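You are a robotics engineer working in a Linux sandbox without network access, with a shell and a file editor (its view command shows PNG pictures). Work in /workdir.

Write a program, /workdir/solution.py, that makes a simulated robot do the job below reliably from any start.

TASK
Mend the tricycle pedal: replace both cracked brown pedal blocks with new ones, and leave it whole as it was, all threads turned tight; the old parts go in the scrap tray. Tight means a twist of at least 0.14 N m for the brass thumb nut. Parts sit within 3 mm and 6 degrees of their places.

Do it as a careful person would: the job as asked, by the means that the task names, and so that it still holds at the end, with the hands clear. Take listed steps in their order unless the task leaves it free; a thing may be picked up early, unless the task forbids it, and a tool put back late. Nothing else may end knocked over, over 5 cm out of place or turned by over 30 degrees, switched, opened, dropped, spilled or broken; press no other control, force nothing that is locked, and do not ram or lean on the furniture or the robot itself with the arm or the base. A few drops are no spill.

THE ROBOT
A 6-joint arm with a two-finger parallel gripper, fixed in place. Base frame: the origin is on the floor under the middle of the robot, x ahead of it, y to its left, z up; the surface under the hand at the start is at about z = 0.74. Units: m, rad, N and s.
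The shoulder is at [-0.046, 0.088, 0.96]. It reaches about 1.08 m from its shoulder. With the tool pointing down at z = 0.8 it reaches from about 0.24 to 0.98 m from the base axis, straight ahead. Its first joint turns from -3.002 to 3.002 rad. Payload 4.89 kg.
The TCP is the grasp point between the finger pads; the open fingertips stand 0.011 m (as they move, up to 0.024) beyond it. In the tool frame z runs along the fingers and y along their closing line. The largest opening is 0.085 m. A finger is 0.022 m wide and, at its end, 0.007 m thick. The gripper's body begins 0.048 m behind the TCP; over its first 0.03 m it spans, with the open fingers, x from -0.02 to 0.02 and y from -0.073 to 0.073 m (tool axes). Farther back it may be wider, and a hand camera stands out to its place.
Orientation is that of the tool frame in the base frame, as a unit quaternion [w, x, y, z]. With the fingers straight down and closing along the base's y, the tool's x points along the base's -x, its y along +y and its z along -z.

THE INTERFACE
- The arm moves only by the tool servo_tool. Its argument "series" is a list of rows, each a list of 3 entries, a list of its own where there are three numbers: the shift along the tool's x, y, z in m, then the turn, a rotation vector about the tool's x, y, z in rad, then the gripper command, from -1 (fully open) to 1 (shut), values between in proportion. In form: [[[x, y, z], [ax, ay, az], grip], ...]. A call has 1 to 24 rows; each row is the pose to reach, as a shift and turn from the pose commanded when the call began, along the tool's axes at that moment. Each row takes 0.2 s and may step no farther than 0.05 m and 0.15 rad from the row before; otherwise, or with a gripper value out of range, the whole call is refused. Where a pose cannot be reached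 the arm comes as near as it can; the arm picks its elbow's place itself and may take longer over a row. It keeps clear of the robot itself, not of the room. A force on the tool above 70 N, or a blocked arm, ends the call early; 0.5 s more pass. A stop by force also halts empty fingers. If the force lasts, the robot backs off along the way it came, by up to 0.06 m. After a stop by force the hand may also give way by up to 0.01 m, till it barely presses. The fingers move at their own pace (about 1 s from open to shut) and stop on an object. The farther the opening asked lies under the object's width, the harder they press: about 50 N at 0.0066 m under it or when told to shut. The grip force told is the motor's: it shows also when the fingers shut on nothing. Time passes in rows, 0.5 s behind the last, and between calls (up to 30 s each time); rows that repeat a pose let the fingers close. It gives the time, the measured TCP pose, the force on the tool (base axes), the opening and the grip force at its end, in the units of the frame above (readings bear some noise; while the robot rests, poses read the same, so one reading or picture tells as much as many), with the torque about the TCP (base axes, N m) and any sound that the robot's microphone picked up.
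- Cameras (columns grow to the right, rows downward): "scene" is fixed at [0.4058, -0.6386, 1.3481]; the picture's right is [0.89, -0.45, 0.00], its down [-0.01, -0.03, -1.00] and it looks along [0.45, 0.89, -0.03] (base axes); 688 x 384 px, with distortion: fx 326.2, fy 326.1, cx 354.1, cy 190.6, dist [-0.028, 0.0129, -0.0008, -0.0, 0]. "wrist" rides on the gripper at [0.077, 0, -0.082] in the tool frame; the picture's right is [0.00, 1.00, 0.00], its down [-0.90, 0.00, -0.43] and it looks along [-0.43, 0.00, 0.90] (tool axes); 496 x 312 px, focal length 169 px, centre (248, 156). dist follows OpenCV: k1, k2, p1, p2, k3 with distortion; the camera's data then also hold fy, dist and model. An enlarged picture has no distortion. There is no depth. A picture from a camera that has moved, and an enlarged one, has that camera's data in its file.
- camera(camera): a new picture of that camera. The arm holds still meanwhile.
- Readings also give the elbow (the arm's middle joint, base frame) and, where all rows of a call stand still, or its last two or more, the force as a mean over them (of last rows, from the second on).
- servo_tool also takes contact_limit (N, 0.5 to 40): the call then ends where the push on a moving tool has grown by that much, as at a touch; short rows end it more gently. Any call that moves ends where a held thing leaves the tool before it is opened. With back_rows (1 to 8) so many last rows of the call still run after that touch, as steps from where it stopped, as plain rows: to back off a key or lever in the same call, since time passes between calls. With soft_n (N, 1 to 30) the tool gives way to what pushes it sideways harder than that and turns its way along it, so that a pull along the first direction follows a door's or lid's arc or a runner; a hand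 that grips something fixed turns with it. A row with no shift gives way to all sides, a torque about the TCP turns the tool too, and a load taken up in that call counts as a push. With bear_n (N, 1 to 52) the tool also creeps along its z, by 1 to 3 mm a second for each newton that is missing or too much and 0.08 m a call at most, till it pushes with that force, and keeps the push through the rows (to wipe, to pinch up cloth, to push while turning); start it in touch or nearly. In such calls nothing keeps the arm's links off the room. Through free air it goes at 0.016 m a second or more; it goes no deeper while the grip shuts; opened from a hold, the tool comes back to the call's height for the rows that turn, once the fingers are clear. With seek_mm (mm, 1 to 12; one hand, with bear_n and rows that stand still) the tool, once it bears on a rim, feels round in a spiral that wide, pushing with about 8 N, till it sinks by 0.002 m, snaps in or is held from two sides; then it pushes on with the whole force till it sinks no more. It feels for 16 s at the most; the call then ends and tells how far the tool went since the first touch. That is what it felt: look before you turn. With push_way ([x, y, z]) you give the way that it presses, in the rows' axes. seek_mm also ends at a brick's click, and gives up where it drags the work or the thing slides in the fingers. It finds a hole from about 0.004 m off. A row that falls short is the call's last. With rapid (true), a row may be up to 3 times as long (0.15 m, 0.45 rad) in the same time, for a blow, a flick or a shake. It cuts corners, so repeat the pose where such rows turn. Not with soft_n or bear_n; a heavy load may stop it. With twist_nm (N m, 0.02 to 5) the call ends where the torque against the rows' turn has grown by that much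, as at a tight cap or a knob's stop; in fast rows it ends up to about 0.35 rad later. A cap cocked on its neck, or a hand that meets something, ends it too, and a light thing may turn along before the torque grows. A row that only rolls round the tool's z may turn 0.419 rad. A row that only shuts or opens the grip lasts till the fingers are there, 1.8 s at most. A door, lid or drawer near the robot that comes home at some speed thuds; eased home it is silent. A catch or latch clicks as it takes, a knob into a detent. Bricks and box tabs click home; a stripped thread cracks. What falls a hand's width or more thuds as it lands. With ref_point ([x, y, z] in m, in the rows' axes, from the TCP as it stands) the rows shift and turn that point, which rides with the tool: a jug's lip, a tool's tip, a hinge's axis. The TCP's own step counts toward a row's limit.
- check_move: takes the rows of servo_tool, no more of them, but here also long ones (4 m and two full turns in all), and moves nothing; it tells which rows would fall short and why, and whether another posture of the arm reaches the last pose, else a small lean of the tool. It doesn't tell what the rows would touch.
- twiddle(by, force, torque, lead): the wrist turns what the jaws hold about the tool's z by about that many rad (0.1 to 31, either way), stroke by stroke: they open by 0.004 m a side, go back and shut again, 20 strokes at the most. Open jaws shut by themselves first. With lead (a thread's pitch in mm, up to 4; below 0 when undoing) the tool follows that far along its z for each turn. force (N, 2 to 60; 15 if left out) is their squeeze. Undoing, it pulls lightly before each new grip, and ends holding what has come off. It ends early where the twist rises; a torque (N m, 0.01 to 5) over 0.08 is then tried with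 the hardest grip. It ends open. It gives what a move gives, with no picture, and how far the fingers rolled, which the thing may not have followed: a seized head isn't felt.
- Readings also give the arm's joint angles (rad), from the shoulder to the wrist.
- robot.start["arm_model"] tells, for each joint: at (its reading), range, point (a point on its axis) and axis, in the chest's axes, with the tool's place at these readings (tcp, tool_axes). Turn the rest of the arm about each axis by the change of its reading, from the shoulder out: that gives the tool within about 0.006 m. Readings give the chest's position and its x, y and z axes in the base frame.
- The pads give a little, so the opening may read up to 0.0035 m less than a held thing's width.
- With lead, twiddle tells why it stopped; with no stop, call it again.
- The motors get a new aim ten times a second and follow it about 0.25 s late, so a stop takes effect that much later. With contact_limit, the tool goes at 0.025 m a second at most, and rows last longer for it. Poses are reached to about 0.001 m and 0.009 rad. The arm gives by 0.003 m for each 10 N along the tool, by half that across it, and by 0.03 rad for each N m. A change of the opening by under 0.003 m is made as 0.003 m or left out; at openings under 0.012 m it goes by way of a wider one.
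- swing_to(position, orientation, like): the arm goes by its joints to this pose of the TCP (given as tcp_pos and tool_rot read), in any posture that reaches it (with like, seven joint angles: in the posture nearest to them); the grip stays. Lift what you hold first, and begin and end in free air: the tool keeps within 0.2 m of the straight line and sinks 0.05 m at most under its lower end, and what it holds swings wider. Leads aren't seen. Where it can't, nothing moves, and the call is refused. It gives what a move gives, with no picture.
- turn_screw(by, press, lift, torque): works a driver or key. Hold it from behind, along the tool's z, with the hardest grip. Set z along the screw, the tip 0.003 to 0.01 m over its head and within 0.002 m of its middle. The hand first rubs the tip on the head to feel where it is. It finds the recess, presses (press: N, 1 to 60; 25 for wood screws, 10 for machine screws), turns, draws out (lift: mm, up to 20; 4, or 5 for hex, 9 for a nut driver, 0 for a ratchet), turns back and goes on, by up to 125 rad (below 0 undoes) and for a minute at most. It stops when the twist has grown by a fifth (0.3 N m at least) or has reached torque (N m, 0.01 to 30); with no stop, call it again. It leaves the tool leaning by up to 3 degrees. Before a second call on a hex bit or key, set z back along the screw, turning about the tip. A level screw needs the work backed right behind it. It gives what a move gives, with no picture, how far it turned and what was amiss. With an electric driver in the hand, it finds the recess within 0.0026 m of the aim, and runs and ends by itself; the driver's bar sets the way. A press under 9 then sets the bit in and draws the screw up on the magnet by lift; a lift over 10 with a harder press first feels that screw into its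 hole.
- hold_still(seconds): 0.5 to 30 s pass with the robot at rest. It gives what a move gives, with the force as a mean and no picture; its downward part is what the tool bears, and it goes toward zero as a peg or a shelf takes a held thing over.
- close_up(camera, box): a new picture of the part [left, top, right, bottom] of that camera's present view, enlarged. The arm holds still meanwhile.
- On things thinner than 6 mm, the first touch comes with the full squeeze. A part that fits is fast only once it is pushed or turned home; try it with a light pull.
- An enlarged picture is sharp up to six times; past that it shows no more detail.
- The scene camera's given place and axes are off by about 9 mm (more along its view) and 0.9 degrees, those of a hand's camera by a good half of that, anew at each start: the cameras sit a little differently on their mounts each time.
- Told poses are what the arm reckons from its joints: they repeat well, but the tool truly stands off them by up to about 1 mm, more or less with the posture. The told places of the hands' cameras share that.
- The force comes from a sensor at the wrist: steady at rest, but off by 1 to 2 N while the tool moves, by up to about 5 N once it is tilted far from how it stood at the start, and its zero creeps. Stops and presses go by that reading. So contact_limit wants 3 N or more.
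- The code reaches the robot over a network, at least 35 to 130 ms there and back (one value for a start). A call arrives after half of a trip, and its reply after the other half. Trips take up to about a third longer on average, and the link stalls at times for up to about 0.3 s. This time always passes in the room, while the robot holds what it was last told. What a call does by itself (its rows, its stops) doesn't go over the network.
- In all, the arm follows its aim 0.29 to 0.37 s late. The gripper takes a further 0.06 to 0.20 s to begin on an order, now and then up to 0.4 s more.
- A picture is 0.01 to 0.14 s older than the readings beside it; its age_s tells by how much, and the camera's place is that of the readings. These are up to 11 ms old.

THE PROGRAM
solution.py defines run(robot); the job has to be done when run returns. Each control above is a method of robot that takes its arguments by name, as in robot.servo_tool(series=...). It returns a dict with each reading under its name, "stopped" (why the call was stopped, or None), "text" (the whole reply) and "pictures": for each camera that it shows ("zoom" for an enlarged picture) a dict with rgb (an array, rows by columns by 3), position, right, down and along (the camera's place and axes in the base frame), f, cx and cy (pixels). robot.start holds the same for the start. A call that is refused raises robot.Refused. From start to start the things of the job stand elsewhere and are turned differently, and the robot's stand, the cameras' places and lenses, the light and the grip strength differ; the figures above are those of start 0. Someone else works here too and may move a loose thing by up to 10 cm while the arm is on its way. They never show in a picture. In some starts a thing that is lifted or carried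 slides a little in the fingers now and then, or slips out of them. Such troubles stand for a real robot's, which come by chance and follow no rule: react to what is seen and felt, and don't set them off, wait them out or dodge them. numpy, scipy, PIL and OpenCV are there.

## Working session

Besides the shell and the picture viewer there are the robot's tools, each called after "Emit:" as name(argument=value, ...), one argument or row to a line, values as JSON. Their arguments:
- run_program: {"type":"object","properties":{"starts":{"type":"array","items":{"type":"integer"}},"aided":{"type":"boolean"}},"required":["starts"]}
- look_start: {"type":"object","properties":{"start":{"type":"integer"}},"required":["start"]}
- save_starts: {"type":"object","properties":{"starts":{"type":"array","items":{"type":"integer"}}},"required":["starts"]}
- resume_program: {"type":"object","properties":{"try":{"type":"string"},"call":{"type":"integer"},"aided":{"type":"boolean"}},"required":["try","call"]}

Start 0 reads:
time_s: 0.0
tcp_pos: [0.2974, 0.4932, 1.1497]
tool_rot: [0.0, 0.0, 1.0, 0.0]
wrist_force: [0.0, 0.0, 0.0]
ft_torque: [0.0, 0.0, 0.0]
grip_width: 0.0851
grip_force: 0.0
joint angles: [0.874, 0.091, 0.0, 1.457, 1.55, 1.571, 0.874]
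elbow: [0.0789, 0.0341, 1.383]
chest position: [-0.0001, -0.0001, 0.96]
chest axes: [[1.0, 0.0, 0.0], [0.0, 1.0, 0.0], [0.0, 0.0, 1.0]]
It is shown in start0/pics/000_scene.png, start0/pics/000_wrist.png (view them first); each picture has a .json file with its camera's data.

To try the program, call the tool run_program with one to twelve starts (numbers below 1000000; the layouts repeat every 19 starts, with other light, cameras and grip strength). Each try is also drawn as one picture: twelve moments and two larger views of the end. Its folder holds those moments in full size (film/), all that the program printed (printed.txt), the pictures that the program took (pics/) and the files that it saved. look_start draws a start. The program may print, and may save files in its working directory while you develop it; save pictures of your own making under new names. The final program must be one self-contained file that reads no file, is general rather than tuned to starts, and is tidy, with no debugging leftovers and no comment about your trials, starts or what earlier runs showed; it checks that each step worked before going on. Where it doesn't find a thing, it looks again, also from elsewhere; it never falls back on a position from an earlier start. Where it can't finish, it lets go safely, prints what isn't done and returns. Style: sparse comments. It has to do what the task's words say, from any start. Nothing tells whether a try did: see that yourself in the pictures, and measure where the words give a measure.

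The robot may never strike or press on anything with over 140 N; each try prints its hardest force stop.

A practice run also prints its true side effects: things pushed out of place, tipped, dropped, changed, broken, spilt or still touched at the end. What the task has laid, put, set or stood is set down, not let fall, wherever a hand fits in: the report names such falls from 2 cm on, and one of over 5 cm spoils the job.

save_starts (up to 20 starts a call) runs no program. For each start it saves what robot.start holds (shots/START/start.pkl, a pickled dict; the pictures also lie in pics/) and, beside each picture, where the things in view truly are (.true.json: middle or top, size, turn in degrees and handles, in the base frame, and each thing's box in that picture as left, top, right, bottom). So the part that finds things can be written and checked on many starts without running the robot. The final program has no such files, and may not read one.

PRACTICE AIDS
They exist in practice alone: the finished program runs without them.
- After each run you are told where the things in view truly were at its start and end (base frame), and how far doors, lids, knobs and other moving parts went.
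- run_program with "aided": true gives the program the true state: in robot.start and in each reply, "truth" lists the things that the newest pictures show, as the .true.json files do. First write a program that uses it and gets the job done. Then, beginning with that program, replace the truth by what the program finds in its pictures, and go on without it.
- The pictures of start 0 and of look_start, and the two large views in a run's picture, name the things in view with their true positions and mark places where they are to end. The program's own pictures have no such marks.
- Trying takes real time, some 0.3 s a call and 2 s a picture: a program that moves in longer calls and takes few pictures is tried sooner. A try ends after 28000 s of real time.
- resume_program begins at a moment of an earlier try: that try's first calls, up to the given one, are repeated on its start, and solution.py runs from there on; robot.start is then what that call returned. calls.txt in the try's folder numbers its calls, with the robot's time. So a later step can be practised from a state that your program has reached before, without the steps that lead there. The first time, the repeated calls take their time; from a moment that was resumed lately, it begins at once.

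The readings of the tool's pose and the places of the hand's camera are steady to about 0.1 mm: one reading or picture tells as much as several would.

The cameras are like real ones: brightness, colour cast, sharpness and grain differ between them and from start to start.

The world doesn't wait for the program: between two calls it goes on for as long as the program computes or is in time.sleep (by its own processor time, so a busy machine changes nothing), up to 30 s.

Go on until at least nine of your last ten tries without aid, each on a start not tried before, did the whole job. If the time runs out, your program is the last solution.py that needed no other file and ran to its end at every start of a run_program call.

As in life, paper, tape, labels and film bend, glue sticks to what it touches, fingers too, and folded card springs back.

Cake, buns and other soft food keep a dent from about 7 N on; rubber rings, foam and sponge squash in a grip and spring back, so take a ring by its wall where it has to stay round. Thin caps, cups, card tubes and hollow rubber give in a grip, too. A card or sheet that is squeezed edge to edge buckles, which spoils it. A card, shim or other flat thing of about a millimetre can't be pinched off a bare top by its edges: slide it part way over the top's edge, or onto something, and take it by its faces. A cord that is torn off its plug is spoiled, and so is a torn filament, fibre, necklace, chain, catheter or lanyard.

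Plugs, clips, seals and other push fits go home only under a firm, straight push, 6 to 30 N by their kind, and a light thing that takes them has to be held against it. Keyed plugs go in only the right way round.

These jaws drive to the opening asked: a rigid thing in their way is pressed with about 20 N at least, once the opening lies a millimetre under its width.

```bash
cd /workdir; ls -laR . | head -50; cat start0/pics/*.json; nproc; free -g; python3 -V
```

```text
.:
total 16
drwxr-xr-x  4 agent agent 4096 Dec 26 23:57 .
drwxr-xr-x 22 root  root  4096 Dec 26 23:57 ..
drwxr-xr-x  2 agent agent 4096 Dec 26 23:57 pics
drwxr-xr-x  3 agent agent 4096 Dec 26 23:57 start0

./pics:
total 8
drwxr-xr-x 2 agent agent 4096 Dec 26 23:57 .
drwxr-xr-x 4 agent agent 4096 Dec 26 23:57 ..

./start0:
total 12
drwxr-xr-x 3 agent agent 4096 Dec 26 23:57 .
drwxr-xr-x 4 agent agent 4096 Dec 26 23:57 ..
drwxr-xr-x 2 agent agent 4096 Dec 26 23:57 pics

./start0/pics:
total 628
drwxr-xr-x 2 agent agent   4096 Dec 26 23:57 .
drwxr-xr-x 3 agent agent   4096 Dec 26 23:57 ..
-rw-r--r-- 1 agent agent    275 Jan  1  1970 000_scene.json
-rw-r--r-- 1 agent agent 357161 Jan  1  1970 000_scene.png
-rw-r--r-- 1 agent agent    197 Jan  1  1970 000_wrist.json
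-rw-r--r-- 1 agent agent 264294 Jan  1  1970 000_wrist.png
{"position": [0.4058, -0.6386, 1.3481], "right": [0.8927, -0.4507, 0.0], "down": [-0.0132, -0.0261, -0.9996], "along": [0.4505, 0.8923, -0.0292], "f": 326.2, "cx": 354.1, "cy": 190.6, "fy": 326.1, "dist": [-0.028, 0.0129, -0.0008, -0.0, 0], "model": "radial", "age_s": 0.116}{"position": [0.2204, 0.4926, 1.2319], "right": [-0.0013, 1.0, -0.0012], "down": [0.9024, 0.0017, 0.4309], "along": [0.4309, -0.0005, -0.9024], "f": 169.2, "cx": 248.0, "cy": 156.0, "age_s": 0.111}2
               total        used        free      shared  buff/cache   available
Mem:               3           0           3           0           0           3
Swap:              0           0           0
Python 3.13.15
```

View /workdir/start0/pics/000_scene.png

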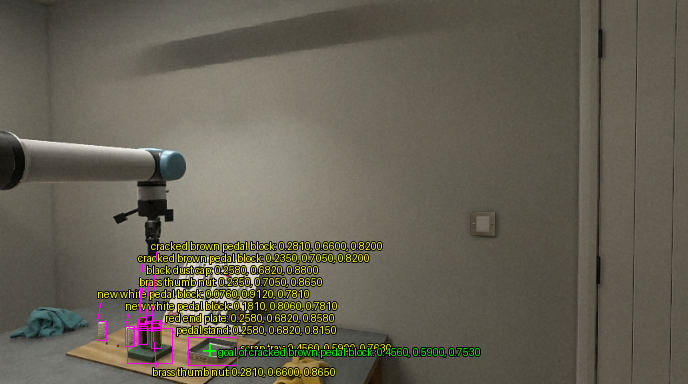

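View /workdir/start0/pics/000_wrist.png

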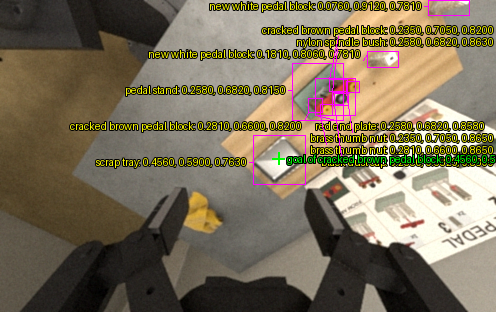

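Emit:
save_starts(
  starts=[0,1,2,3,4,5,6,7,8,9,10,11,12,13,14,15,16,17,18],
)

```text
shots/0: start.pkl, pics/000_scene.true.json, pics/000_wrist.true.json
shots/1: start.pkl, pics/000_scene.true.json, pics/000_wrist.true.json
shots/2: start.pkl, pics/000_scene.true.json, pics/000_wrist.true.json
shots/3: start.pkl, pics/000_scene.true.json, pics/000_wrist.true.json
shots/4: start.pkl, pics/000_scene.true.json, pics/000_wrist.true.json
shots/5: start.pkl, pics/000_scene.true.json, pics/000_wrist.true.json
shots/6: start.pkl, pics/000_scene.true.json, pics/000_wrist.true.json
shots/7: start.pkl, pics/000_scene.true.json, pics/000_wrist.true.json
shots/8: start.pkl, pics/000_scene.true.json, pics/000_wrist.true.json
shots/9: start.pkl, pics/000_scene.true.json, pics/000_wrist.true.json
shots/10: start.pkl, pics/000_scene.true.json, pics/000_wrist.true.json
shots/11: start.pkl, pics/000_scene.true.json, pics/000_wrist.true.json
shots/12: start.pkl, pics/000_scene.true.json, pics/000_wrist.true.json
shots/13: start.pkl, pics/000_scene.true.json, pics/000_wrist.true.json
shots/14: start.pkl, pics/000_scene.true.json, pics/000_wrist.true.json
shots/15: start.pkl, pics/000_scene.true.json, pics/000_wrist.true.json
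shots/16: start.pkl, pics/000_scene.true.json, pics/000_wrist.true.json
shots/17: start.pkl, pics/000_scene.true.json, pics/000_wrist.true.json
shots/18: start.pkl, pics/000_scene.true.json, pics/000_wrist.true.json
```

Emit:
look_start(
  start=1,
)

```text
time_s: 0.0
tcp_pos: [-0.0107, -0.5642, 1.0824]
tool_rot: [0.0, 0.0, 1.0, 0.0]
wrist_force: [0.0, 0.0, 0.0]
ft_torque: [0.0, 0.0, 0.0]
grip_width: 0.0853
grip_force: 0.1
joint angles: [-1.934, 0.152, 0.0, 1.56, 1.714, 1.571, -1.934]
elbow: [0.0439, -0.0629, 1.38]
chest position: [-0.0001, 0.0, 0.96]
chest axes: [[1.0, 0.0, 0.0], [0.0, 1.0, 0.0], [0.0, 0.0, 1.0]]
pictures: runs/002_start1/pics/000_scene.png, runs/002_start1/pics/000_wrist.png
```

```bash
cd /workdir; ls -R shots/0; cat shots/0/pics/000_wrist.true.json; echo; cat shots/0/pics/000_scene.true.json; python3 -c "
import pickle
d=pickle.load(open('shots/0/start.pkl','rb'))
for k,v in d.items():
    if k=='pictures':
        for c,p in v.items(): print(c,{a:(b if a!='rgb' else b.shape) for a,b in p.items()})
    else: print(k,v)
"
```

```text
shots/0:
pics
start.pkl

shots/0/pics:
000_scene.json
000_scene.png
000_scene.true.json
000_wrist.json
000_wrist.png
000_wrist.true.json
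{"time_s": 0.0, "things": [{"name": "new white pedal block", "centre": [0.181, 0.806, 0.781], "size": [0.022, 0.022, 0.064], "yaw": -137.0, "tilt": 0, "foot_top_z": [0.749, 0.813], "box": [367, 51, 398, 67]}, {"name": "new white pedal block", "centre": [0.076, 0.912, 0.781], "size": [0.022, 0.022, 0.064], "yaw": 166.0, "tilt": 0, "foot_top_z": [0.749, 0.813], "box": [428, 0, 469, 15]}, {"name": "red end plate", "centre": [0.258, 0.682, 0.858], "size": [0.09, 0.026, 0.013], "yaw": -45.0, "tilt": 0, "foot_top_z": [0.852, 0.865], "box": [315, 78, 355, 115]}, {"name": "nylon spindle bush", "centre": [0.258, 0.682, 0.863], "size": [0.024, 0.023, 0.017], "yaw": -45.0, "tilt": 0, "foot_top_z": [0.855, 0.872], "box": [332, 92, 343, 104]}, {"name": "brass thumb nut", "centre": [0.235, 0.705, 0.865], "size": [0.02, 0.02, 0.02], "yaw": -45.0, "tilt": 0, "foot_top_z": [0.855, 0.875], "box": [346, 81, 359, 92]}, {"name": "brass thumb nut", "centre": [0.281, 0.66, 0.865], "size": [0.02, 0.02, 0.02], "yaw": -45.0, "tilt": 0, "foot_top_z": [0.855, 0.875], "box": [320, 104, 332, 115]}, {"name": "black dust cap", "centre": [0.258, 0.682, 0.88], "size": [0.022, 0.022, 0.016], "yaw": -45.0, "tilt": 0, "foot_top_z": [0.872, 0.888], "box": [334, 93, 348, 105]}, {"name": "cracked brown pedal block", "centre": [0.235, 0.705, 0.82], "size": [0.022, 0.022, 0.064], "yaw": -45.0, "tilt": 0, "foot_top_z": [0.788, 0.852], "box": [329, 79, 347, 91]}, {"name": "cracked brown pedal block", "centre": [0.281, 0.66, 0.82], "size": [0.022, 0.022, 0.064], "yaw": -45.0, "tilt": 0, "foot_top_z": [0.788, 0.852], "box": [308, 98, 322, 112]}, {"name": "scrap tray", "top": [0.456, 0.59, 0.753], "size": [0.124, 0.104], "yaw": -45.0}, {"name": "pedal stand", "centre": [0.258, 0.682, 0.815], "size": [0.12, 0.08, 0.132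], "yaw": -45.0, "tilt": 0, "foot_top_z": [0.749, 0.881], "box": [292, 63, 343, 120]}, {"name": "scrap tray", "centre": [0.456, 0.59, 0.763], "size": [0.13, 0.11, 0.028], "yaw": -45.0, "tilt": 0, "foot_top_z": [0.749, 0.777], "box": [253, 135, 305, 184]}]}
{"time_s": 0.0, "things": [{"name": "new white pedal block", "centre": [0.181, 0.806, 0.781], "size": [0.022, 0.022, 0.064], "yaw": -137.0, "tilt": 0, "foot_top_z": [0.749, 0.813], "box": [125, 326, 134, 346]}, {"name": "new white pedal block", "centre": [0.076, 0.912, 0.781], "size": [0.022, 0.022, 0.064], "yaw": 166.0, "tilt": 0, "foot_top_z": [0.749, 0.813], "box": [97, 321, 106, 340]}, {"name": "red end plate", "centre": [0.258, 0.682, 0.858], "size": [0.09, 0.026, 0.013], "yaw": -45.0, "tilt": 0, "foot_top_z": [0.852, 0.865], "box": [137, 323, 161, 330]}, {"name": "nylon spindle bush", "centre": [0.258, 0.682, 0.863], "size": [0.024, 0.023, 0.017], "yaw": -45.0, "tilt": 0, "foot_top_z": [0.855, 0.872]}, {"name": "brass thumb nut", "centre": [0.235, 0.705, 0.865], "size": [0.02, 0.02, 0.02], "yaw": -45.0, "tilt": 0, "foot_top_z": [0.855, 0.875], "box": [139, 317, 146, 324]}, {"name": "brass thumb nut", "centre": [0.281, 0.66, 0.865], "size": [0.02, 0.02, 0.02], "yaw": -45.0, "tilt": 0, "foot_top_z": [0.855, 0.875], "box": [152, 320, 160, 327]}, {"name": "black dust cap", "centre": [0.258, 0.682, 0.88], "size": [0.022, 0.022, 0.016], "yaw": -45.0, "tilt": 0, "foot_top_z": [0.872, 0.888], "box": [146, 315, 153, 321]}, {"name": "cracked brown pedal block", "centre": [0.235, 0.705, 0.82], "size": [0.022, 0.022, 0.064], "yaw": -45.0, "tilt": 0, "foot_top_z": [0.788, 0.852], "box": [138, 326, 147, 344]}, {"name": "cracked brown pedal block", "centre": [0.281, 0.66, 0.82], "size": [0.022, 0.022, 0.064], "yaw": -45.0, "tilt":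 0, "foot_top_z": [0.788, 0.852], "box": [151, 328, 161, 348]}, {"name": "scrap tray", "top": [0.456, 0.59, 0.753], "size": [0.124, 0.104], "yaw": -45.0}, {"name": "pedal stand", "centre": [0.258, 0.682, 0.815], "size": [0.12, 0.08, 0.132], "yaw": -45.0, "tilt": 0, "foot_top_z": [0.749, 0.881], "box": [127, 328, 172, 363]}, {"name": "scrap tray", "centre": [0.456, 0.59, 0.763], "size": [0.13, 0.11, 0.028], "yaw": -45.0, "tilt": 0, "foot_top_z": [0.749, 0.777], "box": [188, 337, 237, 365]}]}stopped None
text time_s: 0.0
tcp_pos: [0.2974, 0.4932, 1.1497]
tool_rot: [0.0, 0.0, 1.0, 0.0]
wrist_force: [0.0, 0.0, 0.0]
ft_torque: [0.0, 0.0, 0.0]
grip_width: 0.0851
grip_force: 0.0
joint angles: [0.874, 0.091, 0.0, 1.457, 1.55, 1.571, 0.874]
elbow: [0.0789, 0.0341, 1.383]
chest position: [-0.0001, -0.0001, 0.96]
chest axes: [[1.0, 0.0, 0.0], [0.0, 1.0, 0.0], [0.0, 0.0, 1.0]]
time_s 0.0
tcp_pos [0.2974, 0.4932, 1.1497]
tool_rot [0.0, 0.0, 1.0, 0.0]
wrist_force [0.0, 0.0, 0.0]
ft_torque [0.0, 0.0, 0.0]
grip_width 0.0851
grip_force 0.0
joint angles [0.874, 0.091, 0.0, 1.457, 1.55, 1.571, 0.874]
elbow [0.0789, 0.0341, 1.383]
chest position [-0.0001, -0.0001, 0.96]
chest axes [[1.0, 0.0, 0.0], [0.0, 1.0, 0.0], [0.0, 0.0, 1.0]]
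scene {'position': array([ 0.4058, -0.6386,  1.3481]), 'right': array([ 0.8927, -0.4507,  0.    ]), 'down': array([-0.0132, -0.0261, -0.9996]), 'along': array([ 0.4505,  0.8923, -0.0292]), 'f': 326.2, 'cx': 354.1, 'cy': 190.6, 'fy': 326.1, 'dist': array([-0.028 ,  0.0129, -0.0008, -0.    ,  0.    ]), 'model': 'radial', 'age_s': 0.116, 'rgb': (384, 688, 3)}
wrist {'position': array([0.2204, 0.4926, 1.2319]), 'right': array([-0.0013,  1.    , -0.0012]), 'down': array([0.9024, 0.0017, 0.4309]), 'along': array([ 4.309e-01, -5.000e-04, -9.024e-01]), 'f': 169.2, 'cx': 248.0, 'cy': 156.0, 'age_s': 0.111, 'rgb': (312, 496, 3)}
arm_model {'at': [0.87528, 0.09128, 0.0, 1.4577, 1.5495, 1.57132, 0.87493], 'range': [[-2.96706, 2.96706], [-1.65806, 1.95477], [0.0, 0.0], [0.03491, 2.86234], [-1.15192, 4.76475], [-2.96706, 2.96706], [-3.05433, 3.05433]], 'point': [[0.06, 0.0, 0.0], [-0.0459, 0.0884, 0.0], [-0.0459, 0.0884, 0.0], [0.0794, 0.0342, 0.4232], [0.3306, 0.3351, 0.4318], [0.2331, 0.4165, 0.4318], [0.2972, 0.4932, 0.3319]], 'axis': [[0.0, 0.0, 1.0], [-0.7677, 0.6408, 0.0], [0.0, 0.0, 0.0], [-0.7677, 0.6408, 0.0], [0.7677, -0.6408, 0.0], [-0.6408, -0.7677, -0.0006], [0.0009, 0.0001, -1.0]], 'slides': [False, False, False, False, False, False, False], 'tcp': [0.2974, 0.4933, 0.1898], 'tool_axes': [[-1.0, -0.0004, -0.0009], [-0.0004, 1.0, 0.0001], [0.0009, 0.0001, -1.0]]}
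```

View /workdir/runs/002_start1/pics/000_wrist.png

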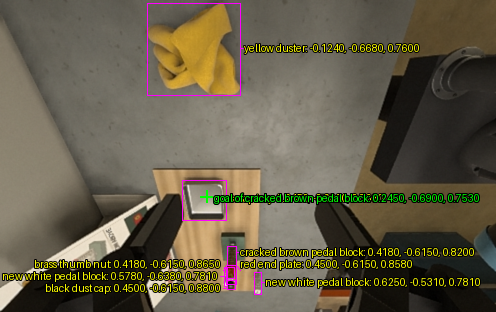

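View /workdir/runs/002_start1/pics/000_scene.png

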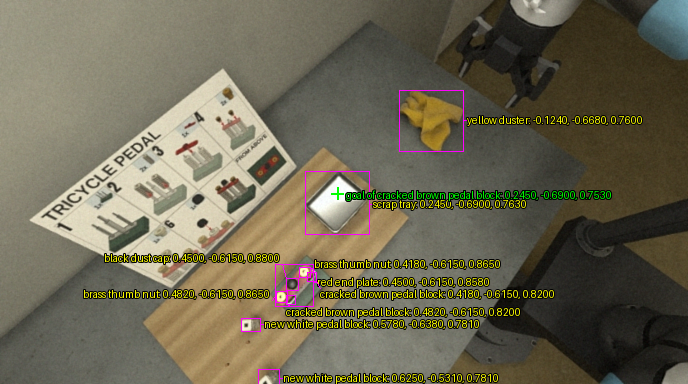

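```bash
cd /workdir; mkdir -p dev; cat > dev/sheet.py <<'E'
import pickle, numpy as np, cv2, json
ims={'scene':[], 'wrist':[]}
for s in range(19):
    d=pickle.load(open(f'shots/{s}/start.pkl','rb'))
    for c in ims:
        im=d['pictures'][c]['rgb'][:,:,::-1].copy()
        cv2.putText(im,str(s),(5,20),0,0.7,(0,255,255),2)
        ims[c].append(im)
    t={}
    for c in ims:
        for th in json.load(open(f'shots/{s}/pics/000_{c}.true.json'))['things']:
            t[(th['name'],tuple(th.get('centre',th.get('top'))))]=th
    print('---',s,d['tcp_pos'],d['tool_rot'],d['joint angles'],d['chest position'], 'sh',d['arm_model']['point'][0], d['pictures']['scene']['position'], d['pictures']['scene']['f'], d['pictures']['scene']['rgb'].shape,d['pictures']['wrist']['f'],d['pictures']['wrist']['rgb'].shape, d['pictures']['wrist'].get('dist'))
    for k,th in sorted(t.items()):
        print('   ',k,th['size'],th['yaw'])
for c in ims:
    L=ims[c]
    for j in range(0,19,6 if c=='scene' else 12):
        n=6 if c=='scene' else 12
        w=2 if c=='scene' else 3
        sub=L[j:j+n]
        while len(sub)%w: sub.append(np.zeros_like(L[0]))
        cv2.imwrite(f'dev/all_{c}_{j}.png',np.vstack([np.hstack(sub[i:i+w]) for i in range(0,len(sub),w)]))
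E
python3 dev/sheet.py
```

```text
--- 0 [0.2974, 0.4932, 1.1497] [0.0, 0.0, 1.0, 0.0] [0.874, 0.091, 0.0, 1.457, 1.55, 1.571, 0.874] [-0.0001, -0.0001, 0.96] sh [0.06, 0.0, 0.0] [ 0.4058 -0.6386  1.3481] 326.2 (384, 688, 3) 169.2 (312, 496, 3) None
    ('black dust cap', (0.258, 0.682, 0.88)) [0.022, 0.022, 0.016] -45.0
    ('brass thumb nut', (0.235, 0.705, 0.865)) [0.02, 0.02, 0.02] -45.0
    ('brass thumb nut', (0.281, 0.66, 0.865)) [0.02, 0.02, 0.02] -45.0
    ('cracked brown pedal block', (0.235, 0.705, 0.82)) [0.022, 0.022, 0.064] -45.0
    ('cracked brown pedal block', (0.281, 0.66, 0.82)) [0.022, 0.022, 0.064] -45.0
    ('new white pedal block', (0.076, 0.912, 0.781)) [0.022, 0.022, 0.064] 166.0
    ('new white pedal block', (0.181, 0.806, 0.781)) [0.022, 0.022, 0.064] -137.0
    ('nylon spindle bush', (0.258, 0.682, 0.863)) [0.024, 0.023, 0.017] -45.0
    ('pedal stand', (0.258, 0.682, 0.815)) [0.12, 0.08, 0.132] -45.0
    ('red end plate', (0.258, 0.682, 0.858)) [0.09, 0.026, 0.013] -45.0
    ('scrap tray', (0.456, 0.59, 0.753)) [0.124, 0.104] -45.0
    ('scrap tray', (0.456, 0.59, 0.763)) [0.13, 0.11, 0.028] -45.0
--- 1 [-0.0107, -0.5642, 1.0824] [0.0, 0.0, 1.0, 0.0] [-1.934, 0.152, 0.0, 1.56, 1.714, 1.571, -1.934] [-0.0001, 0.0, 0.96] sh [0.06, 0.0, 0.0] [ 0.397  -0.5027  1.4964] 305.2 (384, 688, 3) 169.2 (312, 496, 3) None
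    ('black dust cap', (0.45, -0.615, 0.88)) [0.022, 0.022, 0.016] 180.0
    ('brass thumb nut', (0.418, -0.615, 0.865)) [0.02, 0.02, 0.02] -180.0
    ('brass thumb nut', (0.482, -0.615, 0.865)) [0.02, 0.02, 0.02] -180.0
    ('cracked brown pedal block', (0.418, -0.615, 0.82)) [0.022, 0.022, 0.064] 180.0
    ('cracked brown pedal block', (0.482, -0.615, 0.82)) [0.022, 0.022, 0.064] 180.0
    ('new white pedal block', (0.578, -0.638, 0.781)) [0.022, 0.022, 0.064] -136.0
    ('new white pedal block', (0.625, -0.531, 0.781)) [0.022, 0.022, 0.064] -97.0
    ('red end plate', (0.45, -0.615, 0.858)) [0.09, 0.026, 0.013] -180.0
    ('scrap tray', (0.245, -0.69, 0.753)) [0.124, 0.104] 180.0
    ('scrap tray', (0.245, -0.69, 0.763)) [0.13, 0.11, 0.028] 180.0Traceback (most recent call last):
  File "/workdir/dev/sheet.py", line 15, in <module>
    print('   ',k,th['size'],th['yaw'])
                  ~~^^^^^^^^
KeyError: 'size'
```

```bash
cd /workdir; sed -i "s/th\['size'\],th\['yaw'\]/th.get('size'),th.get('yaw')/" dev/sheet.py; python3 dev/sheet.py | grep -v -e 'thumb' -e cracked -e 'nylon' -e 'red end' -e '0.124, 0.104'
```

```text
--- 0 [0.2974, 0.4932, 1.1497] [0.0, 0.0, 1.0, 0.0] [0.874, 0.091, 0.0, 1.457, 1.55, 1.571, 0.874] [-0.0001, -0.0001, 0.96] sh [0.06, 0.0, 0.0] [ 0.4058 -0.6386  1.3481] 326.2 (384, 688, 3) 169.2 (312, 496, 3) None
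    ('black dust cap', (0.258, 0.682, 0.88)) [0.022, 0.022, 0.016] -45.0
    ('new white pedal block', (0.076, 0.912, 0.781)) [0.022, 0.022, 0.064] 166.0
    ('new white pedal block', (0.181, 0.806, 0.781)) [0.022, 0.022, 0.064] -137.0
    ('pedal stand', (0.258, 0.682, 0.815)) [0.12, 0.08, 0.132] -45.0
    ('scrap tray', (0.456, 0.59, 0.763)) [0.13, 0.11, 0.028] -45.0
--- 1 [-0.0107, -0.5642, 1.0824] [0.0, 0.0, 1.0, 0.0] [-1.934, 0.152, 0.0, 1.56, 1.714, 1.571, -1.934] [-0.0001, 0.0, 0.96] sh [0.06, 0.0, 0.0] [ 0.397  -0.5027  1.4964] 305.2 (384, 688, 3) 169.2 (312, 496, 3) None
    ('black dust cap', (0.45, -0.615, 0.88)) [0.022, 0.022, 0.016] 180.0
    ('new white pedal block', (0.578, -0.638, 0.781)) [0.022, 0.022, 0.064] -136.0
    ('new white pedal block', (0.625, -0.531, 0.781)) [0.022, 0.022, 0.064] -97.0
    ('scrap tray', (0.245, -0.69, 0.763)) [0.13, 0.11, 0.028] 180.0
    ('yellow duster', (-0.124, -0.668, 0.76)) None None
--- 2 [0.0097, 0.5559, 1.1117] [0.0, 0.0, 1.0, 0.0] [1.419, 0.12, 0.0, 1.524, 1.644, 1.571, 1.419] [-0.0, 0.0, 0.96] sh [0.06, 0.0, 0.0] [ 0.3922 -0.4919  1.3426] 286.4 (384, 688, 3) 169.2 (312, 496, 3) None
    ('black dust cap', (0.152, 0.718, 0.88)) [0.022, 0.022, 0.016] -45.0
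    ('new white pedal block', (0.016, 0.924, 0.781)) [0.022, 0.022, 0.064] -43.0
    ('new white pedal block', (0.022, 0.828, 0.781)) [0.022, 0.022, 0.064] -53.0
    ('pedal stand', (0.152, 0.718, 0.815)) [0.12, 0.08, 0.132] -45.0
--- 3 [0.3316, 0.421, 1.0448] [0.0, 0.0, 1.0, 0.0] [0.728, 0.007, 0.0, 1.817, 1.824, 1.571, 0.726] [-0.0001, 0.0, 0.9599] sh [0.06, 0.0, 0.0] [ 0.0529 -0.6392  1.5023] 278.9 (384, 688, 3) 169.2 (312, 496, 3) None
    ('black dust cap', (0.329, 0.682, 0.88)) [0.022, 0.022, 0.016] -45.0
    ('new white pedal block', (0.124, 0.962, 0.751)) [0.022, 0.022, 0.064] -44.0
    ('new white pedal block', (0.149, 0.753, 0.781)) [0.022, 0.022, 0.064] 18.0
    ('pedal board', (0.375, 0.728, 0.749)) [0.6, 0.3, 0.019] -45.0
    ('pedal stand', (0.329, 0.682, 0.815)) [0.12, 0.08, 0.132] -45.0
    ('scrap tray', (0.527, 0.59, 0.763)) [0.13, 0.11, 0.028] -45.0
--- 4 [0.491, 0.2135, 1.0724] [0.0, -0.001, 1.0, 0.001] [0.176, -0.056, 0.0, 1.806, 1.751, 1.569, 0.176] [0.0, -0.0001, 0.9602] sh [0.06, 0.0, 0.0] [0.057  0.6454 1.4989] 253.5 (384, 688, 3) 169.2 (312, 496, 3) None
    ('black dust cap', (0.615, 0.35, 0.88)) [0.022, 0.022, 0.016] -90.0
    ('new white pedal block', (0.639, 0.477, 0.781)) [0.022, 0.022, 0.064] -11.0
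    ('new white pedal block', (0.69, 0.582, 0.781)) [0.022, 0.022, 0.064] 125.0
    ('pedal board', (0.68, 0.35, 0.749)) [0.6, 0.3, 0.019] -90.0
    ('pedal stand', (0.615, 0.35, 0.815)) [0.12, 0.08, 0.132] -90.0
    ('scrap tray', (0.69, 0.145, 0.763)) [0.13, 0.11, 0.028] -90.0
--- 5 [-0.1097, 0.5566, 1.143] [0.001, -0.001, 1.0, 0.001] [1.635, 0.175, 0.0, 1.379, 1.555, 1.573, 1.634] [-0.0001, -0.0001, 0.9601] sh [0.06, 0.0, 0.0] [ 0.2139 -0.4903  1.3428] 261.3 (384, 688, 3) 169.2 (312, 496, 3) None
    ('black dust cap', (0.152, 0.718, 0.88)) [0.022, 0.022, 0.016] -45.0
    ('new white pedal block', (-0.025, 0.795, 0.781)) [0.022, 0.022, 0.064] 68.0
    ('new white pedal block', (-0.025, 0.95, 0.781)) [0.022, 0.022, 0.064] 11.0
--- 6 [0.3009, 0.5252, 1.1188] [0.0, 0.0, 1.0, 0.0] [0.908, 0.168, 0.0, 1.45, 1.616, 1.571, 0.908] [-0.0, 0.0, 0.96] sh [0.06, 0.0, 0.0] [ 0.0504 -0.4879  1.5045] 237.6 (384, 688, 3) 169.2 (312, 496, 3) None
    ('black dust cap', (0.615, 0.25, 0.88)) [0.022, 0.022, 0.016] -90.0
    ('new white pedal block', (0.634, 0.525, 0.781)) [0.022, 0.022, 0.064] 22.0
    ('new white pedal block', (0.646, 0.419, 0.781)) [0.022, 0.022, 0.064] -44.0
--- 7 [-0.0605, 0.459, 1.0931] [0.001, 0.0, 1.0, 0.0] [1.541, -0.079, 0.0, 1.775, 1.696, 1.573, 1.541] [-0.0, -0.0001, 0.96] sh [0.06, 0.0, 0.0] [ 0.0566 -0.6391  1.3485] 333.6 (384, 688, 3) 169.2 (312, 496, 3) None
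    ('black dust cap', (0.293, 0.647, 0.88)) [0.022, 0.022, 0.016] -45.0
    ('new white pedal block', (0.123, 0.727, 0.781)) [0.022, 0.022, 0.064] 173.0
    ('new white pedal block', (0.175, 0.868, 0.781)) [0.022, 0.022, 0.064] -179.0
--- 8 [-0.0472, 0.5442, 1.1208] [0.0, 0.0, 1.0, 0.0] [1.522, 0.11, 0.0, 1.51, 1.621, 1.571, 1.52] [-0.0001, -0.0, 0.9601] sh [0.06, 0.0, 0.0] [ 0.4042 -0.4894  1.5028] 266.5 (384, 688, 3) 169.2 (312, 496, 3) None
    ('black dust cap', (0.293, 0.647, 0.88)) [0.022, 0.022, 0.016] -45.0
    ('new white pedal block', (0.15, 0.907, 0.781)) [0.022, 0.022, 0.064] 135.0
    ('new white pedal block', (0.156, 0.743, 0.781)) [0.022, 0.022, 0.064] 63.0
--- 9 [0.1338, 0.5305, 1.0709] [0.0, 0.0, 1.0, 0.0] [1.18, 0.079, 0.0, 1.676, 1.752, 1.571, 1.18] [0.0001, 0.0001, 0.96] sh [0.06, 0.0, 0.0] [ 0.0555 -0.6408  1.3416] 295.8 (384, 688, 3) 169.2 (312, 496, 3) None
    ('black dust cap', (0.258, 0.612, 0.88)) [0.022, 0.022, 0.016] -45.0
    ('new white pedal block', (0.107, 0.822, 0.781)) [0.022, 0.022, 0.064] 61.0
    ('new white pedal block', (0.173, 0.843, 0.781)) [0.022, 0.022, 0.064] -32.0
    ('pedal board', (0.304, 0.658, 0.749)) [0.6, 0.3, 0.019] -45.0
    ('pedal stand', (0.258, 0.612, 0.815)) [0.12, 0.08, 0.132] -45.0
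--- 10 [0.4232, 0.181, 1.0781] [0.0, 0.0, 1.0, -0.001] [0.127, -0.251, 0.0, 1.953, 1.703, 1.573, 0.127] [0.0001, -0.0001, 0.9599] sh [0.06, 0.0, 0.0] [ 0.0599 -0.645   1.3421] 263.4 (384, 688, 3) 169.2 (312, 496, 3) None
    ('black dust cap', (0.715, 0.45, 0.88)) [0.022, 0.022, 0.016] -90.0
    ('new white pedal block', (0.744, 0.793, 0.751)) [0.022, 0.022, 0.064] -173.0
    ('new white pedal block', (0.785, 0.705, 0.781)) [0.022, 0.022, 0.064] 123.0
--- 11 [-0.035, 0.4807, 1.102] [0.0, -0.001, 1.0, 0.0] [1.489, -0.044, 0.0, 1.717, 1.674, 1.571, 1.487] [0.0001, -0.0001, 0.9599] sh [0.06, 0.0, 0.0] [ 0.3936 -0.4916  1.3413] 279.1 (384, 688, 3) 169.2 (312, 496, 3) None
    ('black dust cap', (0.187, 0.753, 0.88)) [0.022, 0.022, 0.016] -45.0
    ('new white pedal block', (0.016, 0.97, 0.781)) [0.022, 0.022, 0.064] 19.0
    ('new white pedal block', (0.023, 0.844, 0.781)) [0.022, 0.022, 0.064] -1.0
--- 12 [0.2467, 0.4264, 1.055] [0.0, -0.001, 1.0, -0.001] [0.866, -0.086, 0.0, 1.878, 1.791, 1.571, 0.864] [0.0, 0.0, 0.96] sh [0.06, 0.0, 0.0] [ 0.0609 -0.4863  1.3448] 273.4 (384, 688, 3) 169.2 (312, 496, 3) None
    ('black dust cap', (0.223, 0.647, 0.88)) [0.022, 0.022, 0.016] -45.0
    ('new white pedal block', (0.088, 0.877, 0.781)) [0.022, 0.022, 0.064] 32.0
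    ('new white pedal block', (0.13, 0.725, 0.781)) [0.022, 0.022, 0.064] -108.0
    ('pedal board', (0.269, 0.693, 0.749)) [0.6, 0.3, 0.019] -45.0
    ('pedal stand', (0.223, 0.647, 0.815)) [0.12, 0.08, 0.132] -45.0
    ('scrap tray', (0.421, 0.555, 0.763)) [0.13, 0.11, 0.028] -45.0
--- 13 [0.1686, 0.4556, 1.0782] [0.0, 0.0, 1.0, 0.0] [1.045, -0.091, 0.0, 1.822, 1.733, 1.571, 1.045] [0.0001, -0.0, 0.9599] sh [0.06, 0.0, 0.0] [ 0.3935 -0.6405  1.343 ] 309.0 (384, 688, 3) 169.2 (312, 496, 3) None
    ('black dust cap', (0.223, 0.647, 0.88)) [0.022, 0.022, 0.016] -45.0
    ('new white pedal block', (0.076, 0.908, 0.781)) [0.022, 0.022, 0.064] -139.0
    ('new white pedal block', (0.122, 0.864, 0.781)) [0.022, 0.022, 0.064] 120.0
    ('pedal board', (0.269, 0.693, 0.749)) [0.6, 0.3, 0.019] -45.0
    ('pedal stand', (0.223, 0.647, 0.815)) [0.12, 0.08, 0.132] -45.0
    ('scrap tray', (0.421, 0.555, 0.763)) [0.13, 0.11, 0.028] -45.0
--- 14 [0.0982, 0.4843, 1.1006] [0.0, 0.0, 1.0, 0.0] [1.213, -0.054, 0.0, 1.731, 1.677, 1.571, 1.213] [0.0, 0.0, 0.9601] sh [0.06, 0.0, 0.0] [ 0.2167 -0.4896  1.3418] 308.0 (384, 688, 3) 169.2 (312, 496, 3) None
    ('black dust cap', (0.187, 0.682, 0.88)) [0.022, 0.022, 0.016] -45.0
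    ('new white pedal block', (-0.037, 0.729, 0.751)) [0.022, 0.022, 0.064] -77.0
    ('new white pedal block', (0.031, 0.923, 0.781)) [0.022, 0.022, 0.064] -71.0
    ('pedal stand', (0.187, 0.682, 0.815)) [0.12, 0.08, 0.132] -45.0
--- 15 [0.0738, 0.5749, 1.1373] [0.0, 0.0, 1.0, 0.0] [1.311, 0.159, 0.0, 1.414, 1.573, 1.571, 1.311] [0.0, 0.0001, 0.9601] sh [0.06, 0.0, 0.0] [ 0.2238 -0.6378  1.3482] 296.3 (384, 688, 3) 169.2 (312, 496, 3) None
    ('black dust cap', (0.187, 0.682, 0.88)) [0.022, 0.022, 0.016] -45.0
    ('new white pedal block', (0.022, 0.777, 0.781)) [0.022, 0.022, 0.064] -113.0
    ('new white pedal block', (0.081, 0.776, 0.781)) [0.022, 0.022, 0.064] 102.0
    ('pedal stand', (0.187, 0.682, 0.815)) [0.12, 0.08, 0.132] -45.0
--- 16 [0.5599, 0.0182, 1.1167] [0.0, 0.0, 1.0, 0.0] [-0.236, -0.021, 0.0, 1.658, 1.637, 1.571, -0.236] [-0.0, 0.0001, 0.96] sh [0.06, 0.0, 0.0] [0.228  0.6437 1.3407] 248.5 (384, 688, 3) 169.2 (312, 496, 3) None
    ('black dust cap', (0.615, 0.4, 0.88)) [0.022, 0.022, 0.016] -90.0
    ('new white pedal block', (0.612, 0.666, 0.781)) [0.022, 0.022, 0.064] -47.0
    ('new white pedal block', (0.655, 0.67, 0.781)) [0.022, 0.022, 0.064] -16.0
    ('scrap tray', (0.69, 0.195, 0.763)) [0.13, 0.11, 0.028] -90.0
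    ('yellow duster', (0.668, -0.174, 0.76)) None None
--- 17 [-0.0589, 0.5576, 1.1078] [0.0, 0.0, 1.0, 0.0] [1.545, 0.148, 0.0, 1.499, 1.649, 1.571, 1.545] [-0.0001, -0.0, 0.9602] sh [0.06, 0.0, 0.0] [ 0.0563 -0.4895  1.345 ] 262.7 (384, 688, 3) 169.2 (312, 496, 3) None
    ('black dust cap', (0.258, 0.753, 0.88)) [0.022, 0.022, 0.016] -45.0
    ('new white pedal block', (0.083, 0.967, 0.781)) [0.022, 0.022, 0.064] 21.0
    ('new white pedal block', (0.141, 0.898, 0.781)) [0.022, 0.022, 0.064] -150.0
--- 18 [0.0814, 0.5273, 1.0914] [0.0, 0.0, 1.0, -0.001] [1.274, 0.052, 0.0, 1.649, 1.7, 1.571, 1.274] [-0.0001, -0.0, 0.9601] sh [0.06, 0.0, 0.0] [ 0.2146 -0.4886  1.3467] 310.1 (384, 688, 3) 169.2 (312, 496, 3) None
    ('black dust cap', (0.152, 0.718, 0.88)) [0.022, 0.022, 0.016] -45.0
    ('new white pedal block', (0.049, 0.962, 0.781)) [0.022, 0.022, 0.064] -36.0
    ('new white pedal block', (0.085, 0.822, 0.781)) [0.022, 0.022, 0.064] 43.0
    ('pedal board', (0.198, 0.764, 0.749)) [0.6, 0.3, 0.019] -45.0
    ('pedal stand', (0.152, 0.718, 0.815)) [0.12, 0.08, 0.132] -45.0
    ('scrap tray', (0.35, 0.626, 0.763)) [0.13, 0.11, 0.028] -45.0
```

View /workdir/dev/all_wrist_0.png

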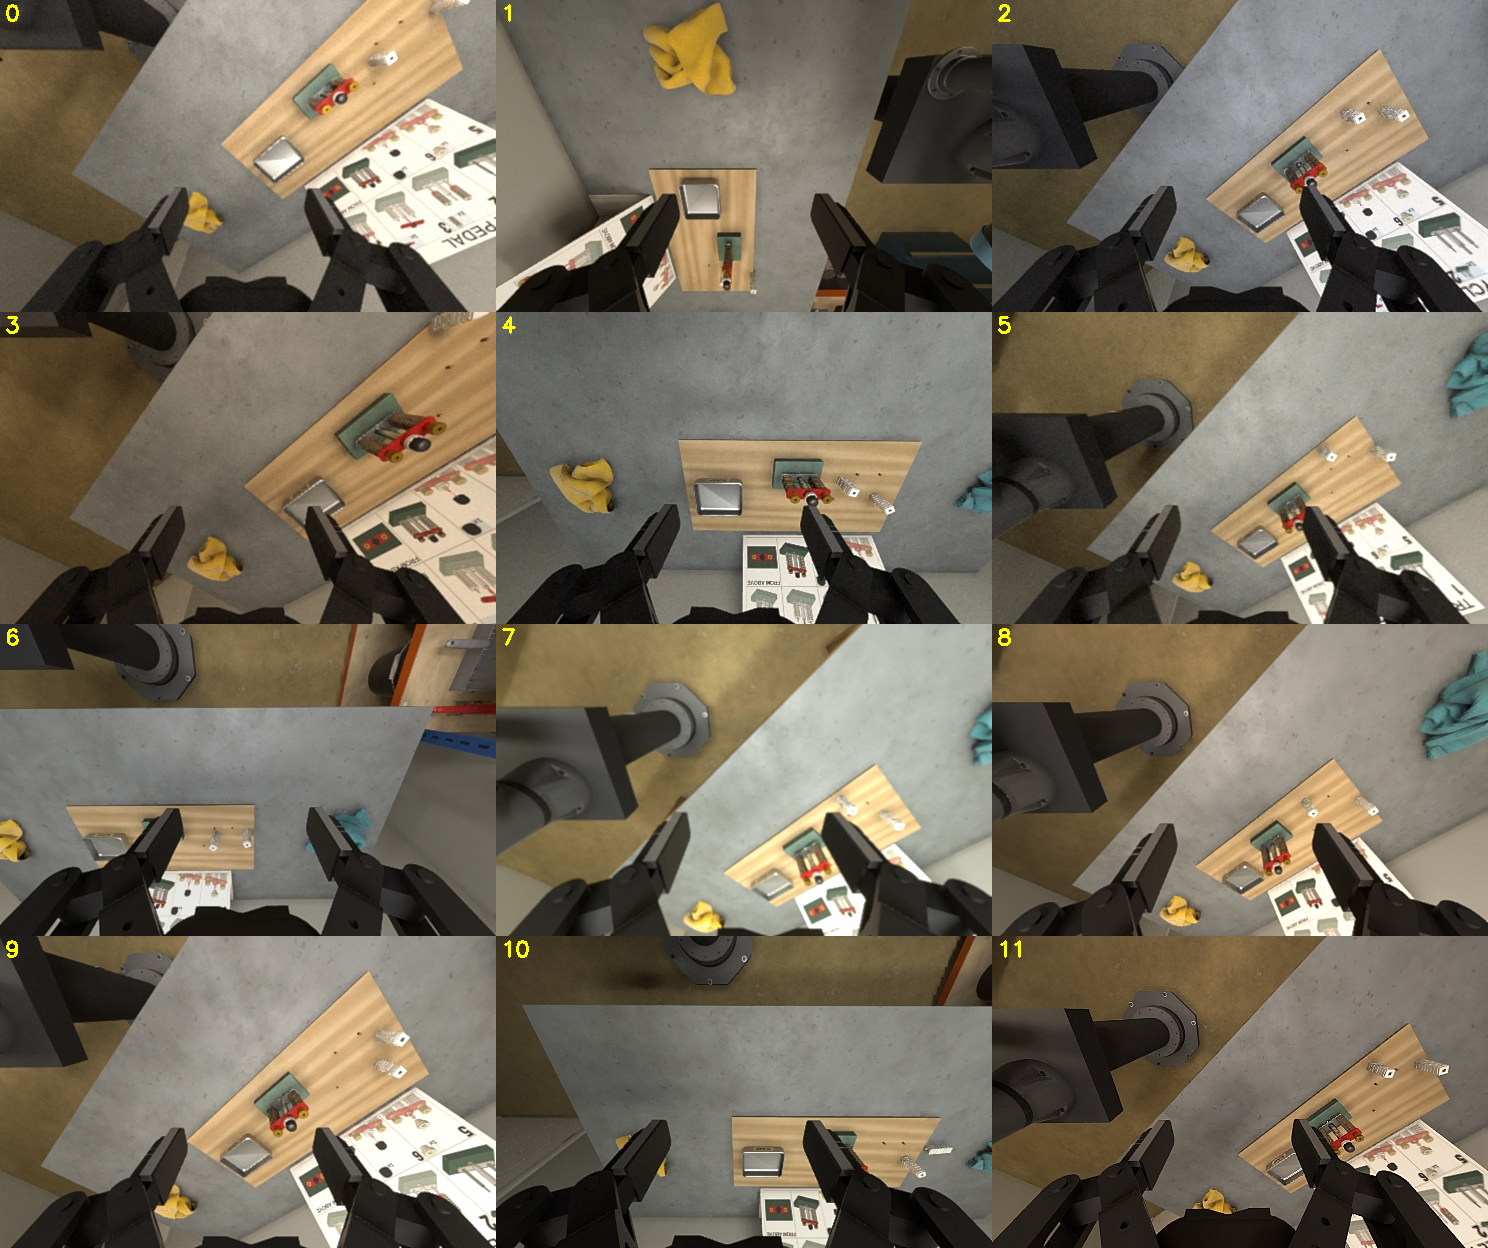

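View /workdir/dev/all_scene_0.png

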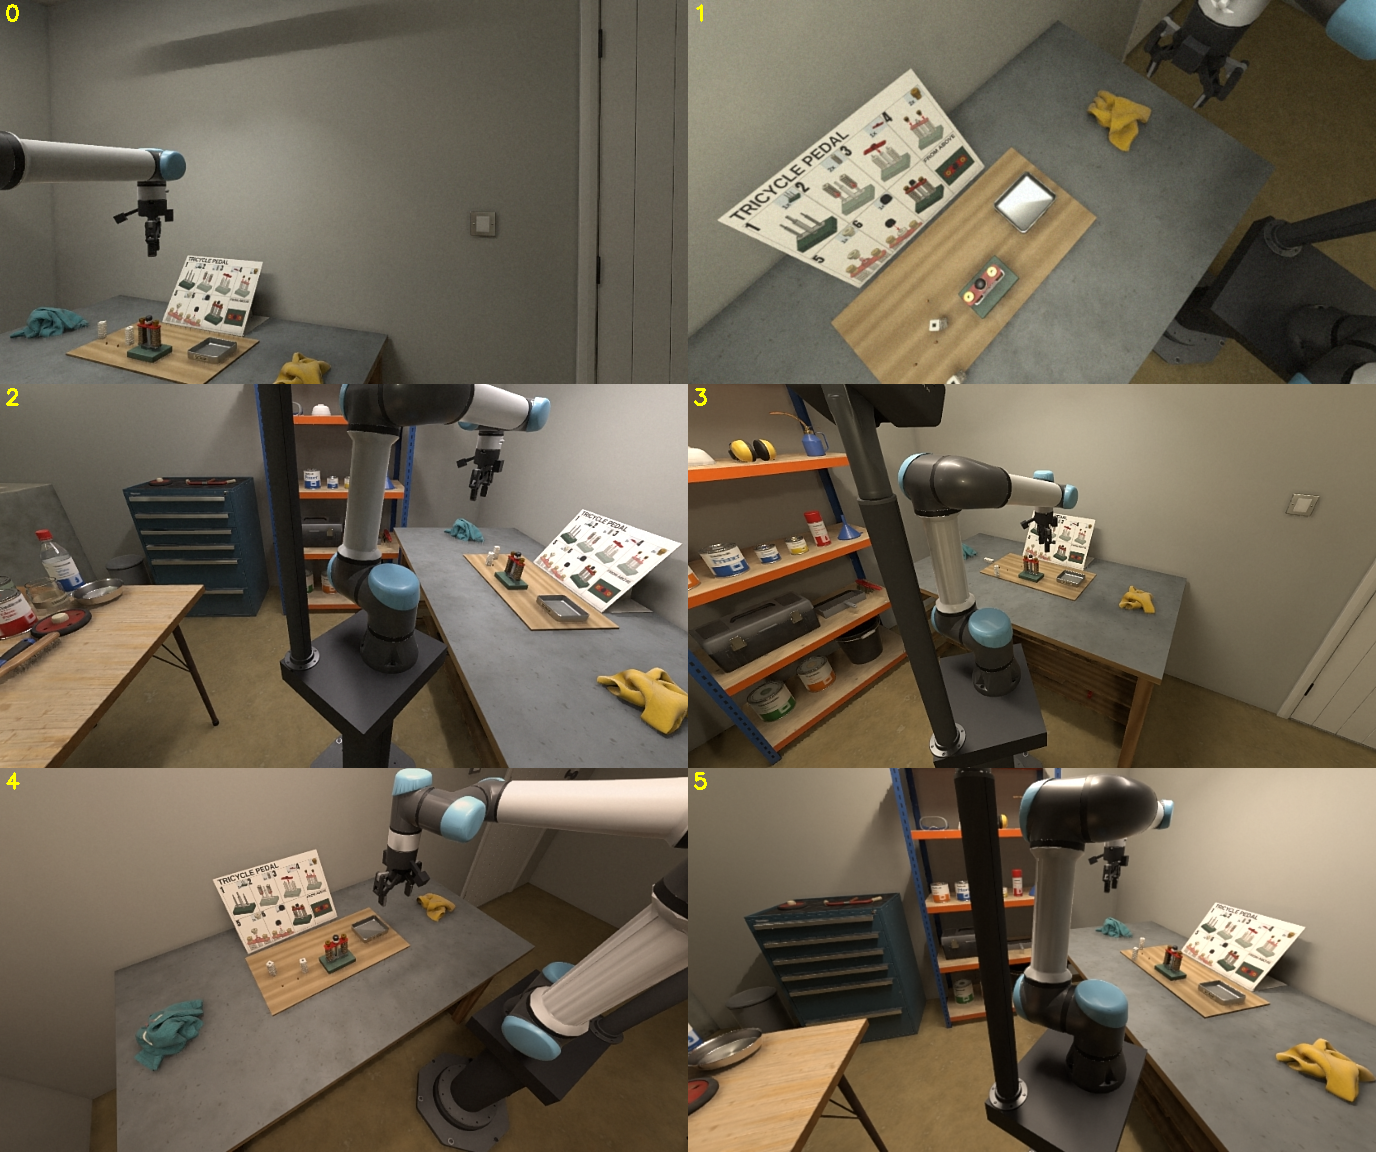

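```bash
cd /workdir; for s in 3 10 14; do python3 -c "
import json
for c in ['wrist','scene']:
  for t in json.load(open('shots/$s/pics/000_'+c+'.true.json'))['things']:
    if 'new' in t['name'] or 'board' in t['name']: print($s,c,t)
"; done
cat > solution.py <<'E'
import numpy as np, cv2, pickle
from scipy.spatial.transform import Rotation as Rot

def quat(R):
    x,y,z,w=Rot.from_matrix(R).as_quat(); return [w,x,y,z]
def down(yaw):
    # tool x along -heading
    c,s=np.cos(yaw),np.sin(yaw)
    return np.array([[-c,-s,0],[-s,c,0],[0,0,-1.]])
def run(robot):
    T=robot.start['truth']
    print(T)
    things=T['things'] if isinstance(T,dict) else T
    cap=[t for t in things if t['name']=='black dust cap'][0]
    c=np.array(cap['centre']); yaw=np.radians(cap['yaw'])
    u=np.array([np.cos(yaw),np.sin(yaw),0]); v=np.array([-u[1],u[0],0])
    head=yaw+np.pi/2
    def go(p,R):
        r=robot.swing_to(position=[float(a) for a in p],orientation=[float(a) for a in quat(R)])
        print(r['text'])
    robot.close_up(camera='scene',box=[200,70,350,190])
    # look at the sheet
    R=down(head)
    Rt=R@Rot.from_rotvec([0,-0.35,0]).as_matrix()
    go(c+v*0.05+[0,0,0.14],Rt)
    robot.camera(camera='wrist')
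    go(c+v*0.1+[0,0,0.12],R)
    robot.camera(camera='wrist')
    go(c+v*0.02+[0,0,0.05],R)
    robot.camera(camera='wrist')
    robot.close_up(camera='wrist',box=[148,60,348,200])
    go(c-v*0.07+[0,0,0.03],R)
    robot.camera(camera='wrist')
    r=robot.close_up(camera='wrist',box=[148,100,348,240])
    print({k:(x if k!='rgb' else x.shape) for k,x in r['pictures']['zoom'].items()})
E
```

```text
3 wrist {'name': 'new white pedal block', 'centre': [0.149, 0.753, 0.781], 'size': [0.022, 0.022, 0.064], 'yaw': 18.0, 'tilt': 0, 'foot_top_z': [0.749, 0.813], 'box': [431, 0, 489, 20]}
3 wrist {'name': 'new white pedal block', 'centre': [0.124, 0.962, 0.751], 'size': [0.022, 0.022, 0.064], 'yaw': -44.0, 'tilt': 90, 'foot_top_z': [0.74, 0.762]}
3 wrist {'name': 'pedal board', 'centre': [0.375, 0.728, 0.749], 'size': [0.6, 0.3, 0.019], 'yaw': -45.0, 'tilt': 0, 'foot_top_z': [0.74, 0.759], 'box': [244, 0, 496, 229]}
3 scene {'name': 'new white pedal block', 'centre': [0.149, 0.753, 0.781], 'size': [0.022, 0.022, 0.064], 'yaw': 18.0, 'tilt': 0, 'foot_top_z': [0.749, 0.813], 'box': [306, 181, 312, 193]}
3 scene {'name': 'new white pedal block', 'centre': [0.124, 0.962, 0.751], 'size': [0.022, 0.022, 0.064], 'yaw': -44.0, 'tilt': 90, 'foot_top_z': [0.74, 0.762], 'box': [296, 173, 306, 180]}
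3 scene {'name': 'pedal board', 'centre': [0.375, 0.728, 0.749], 'size': [0.6, 0.3, 0.019], 'yaw': -45.0, 'tilt': 0, 'foot_top_z': [0.74, 0.759], 'box': [292, 169, 409, 217]}
10 wrist {'name': 'new white pedal block', 'centre': [0.744, 0.793, 0.751], 'size': [0.022, 0.022, 0.064], 'yaw': -173.0, 'tilt': 90, 'foot_top_z': [0.74, 0.762], 'box': [427, 208, 457, 218]}
10 wrist {'name': 'new white pedal block', 'centre': [0.785, 0.705, 0.781], 'size': [0.022, 0.022, 0.064], 'yaw': 123.0, 'tilt': 0, 'foot_top_z': [0.749, 0.813], 'box': [404, 219, 430, 242]}
10 scene {'name': 'new white pedal block', 'centre': [0.744, 0.793, 0.751], 'size': [0.022, 0.022, 0.064], 'yaw': -173.0, 'tilt': 90, 'foot_top_z': [0.74, 0.762], 'box': [168, 165, 181, 172]}
10 scene {'name': 'new white pedal block', 'centre': [0.785, 0.705, 0.781], 'size': [0.022, 0.022, 0.064], 'yaw': 123.0, 'tilt': 0, 'foot_top_z': [0.749, 0.813], 'box': [185, 157, 195, 170]}
14 wrist {'name': 'new white pedal block', 'centre': [0.031, 0.923, 0.781], 'size': [0.022, 0.022, 0.064], 'yaw': -71.0, 'tilt': 0, 'foot_top_z': [0.749, 0.813], 'box': [427, 74, 469, 88]}
14 wrist {'name': 'new white pedal block', 'centre': [-0.037, 0.729, 0.751], 'size': [0.022, 0.022, 0.064], 'yaw': -77.0, 'tilt': 90, 'foot_top_z': [0.74, 0.762], 'box': [346, 27, 369, 63]}
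14 scene {'name': 'new white pedal block', 'centre': [0.031, 0.923, 0.781], 'size': [0.022, 0.022, 0.064], 'yaw': -71.0, 'tilt': 0, 'foot_top_z': [0.749, 0.813], 'box': [401, 128, 407, 142]}
14 scene {'name': 'new white pedal block', 'centre': [-0.037, 0.729, 0.751], 'size': [0.022, 0.022, 0.064], 'yaw': -77.0, 'tilt': 90, 'foot_top_z': [0.74, 0.762], 'box': [373, 151, 388, 159]}
```

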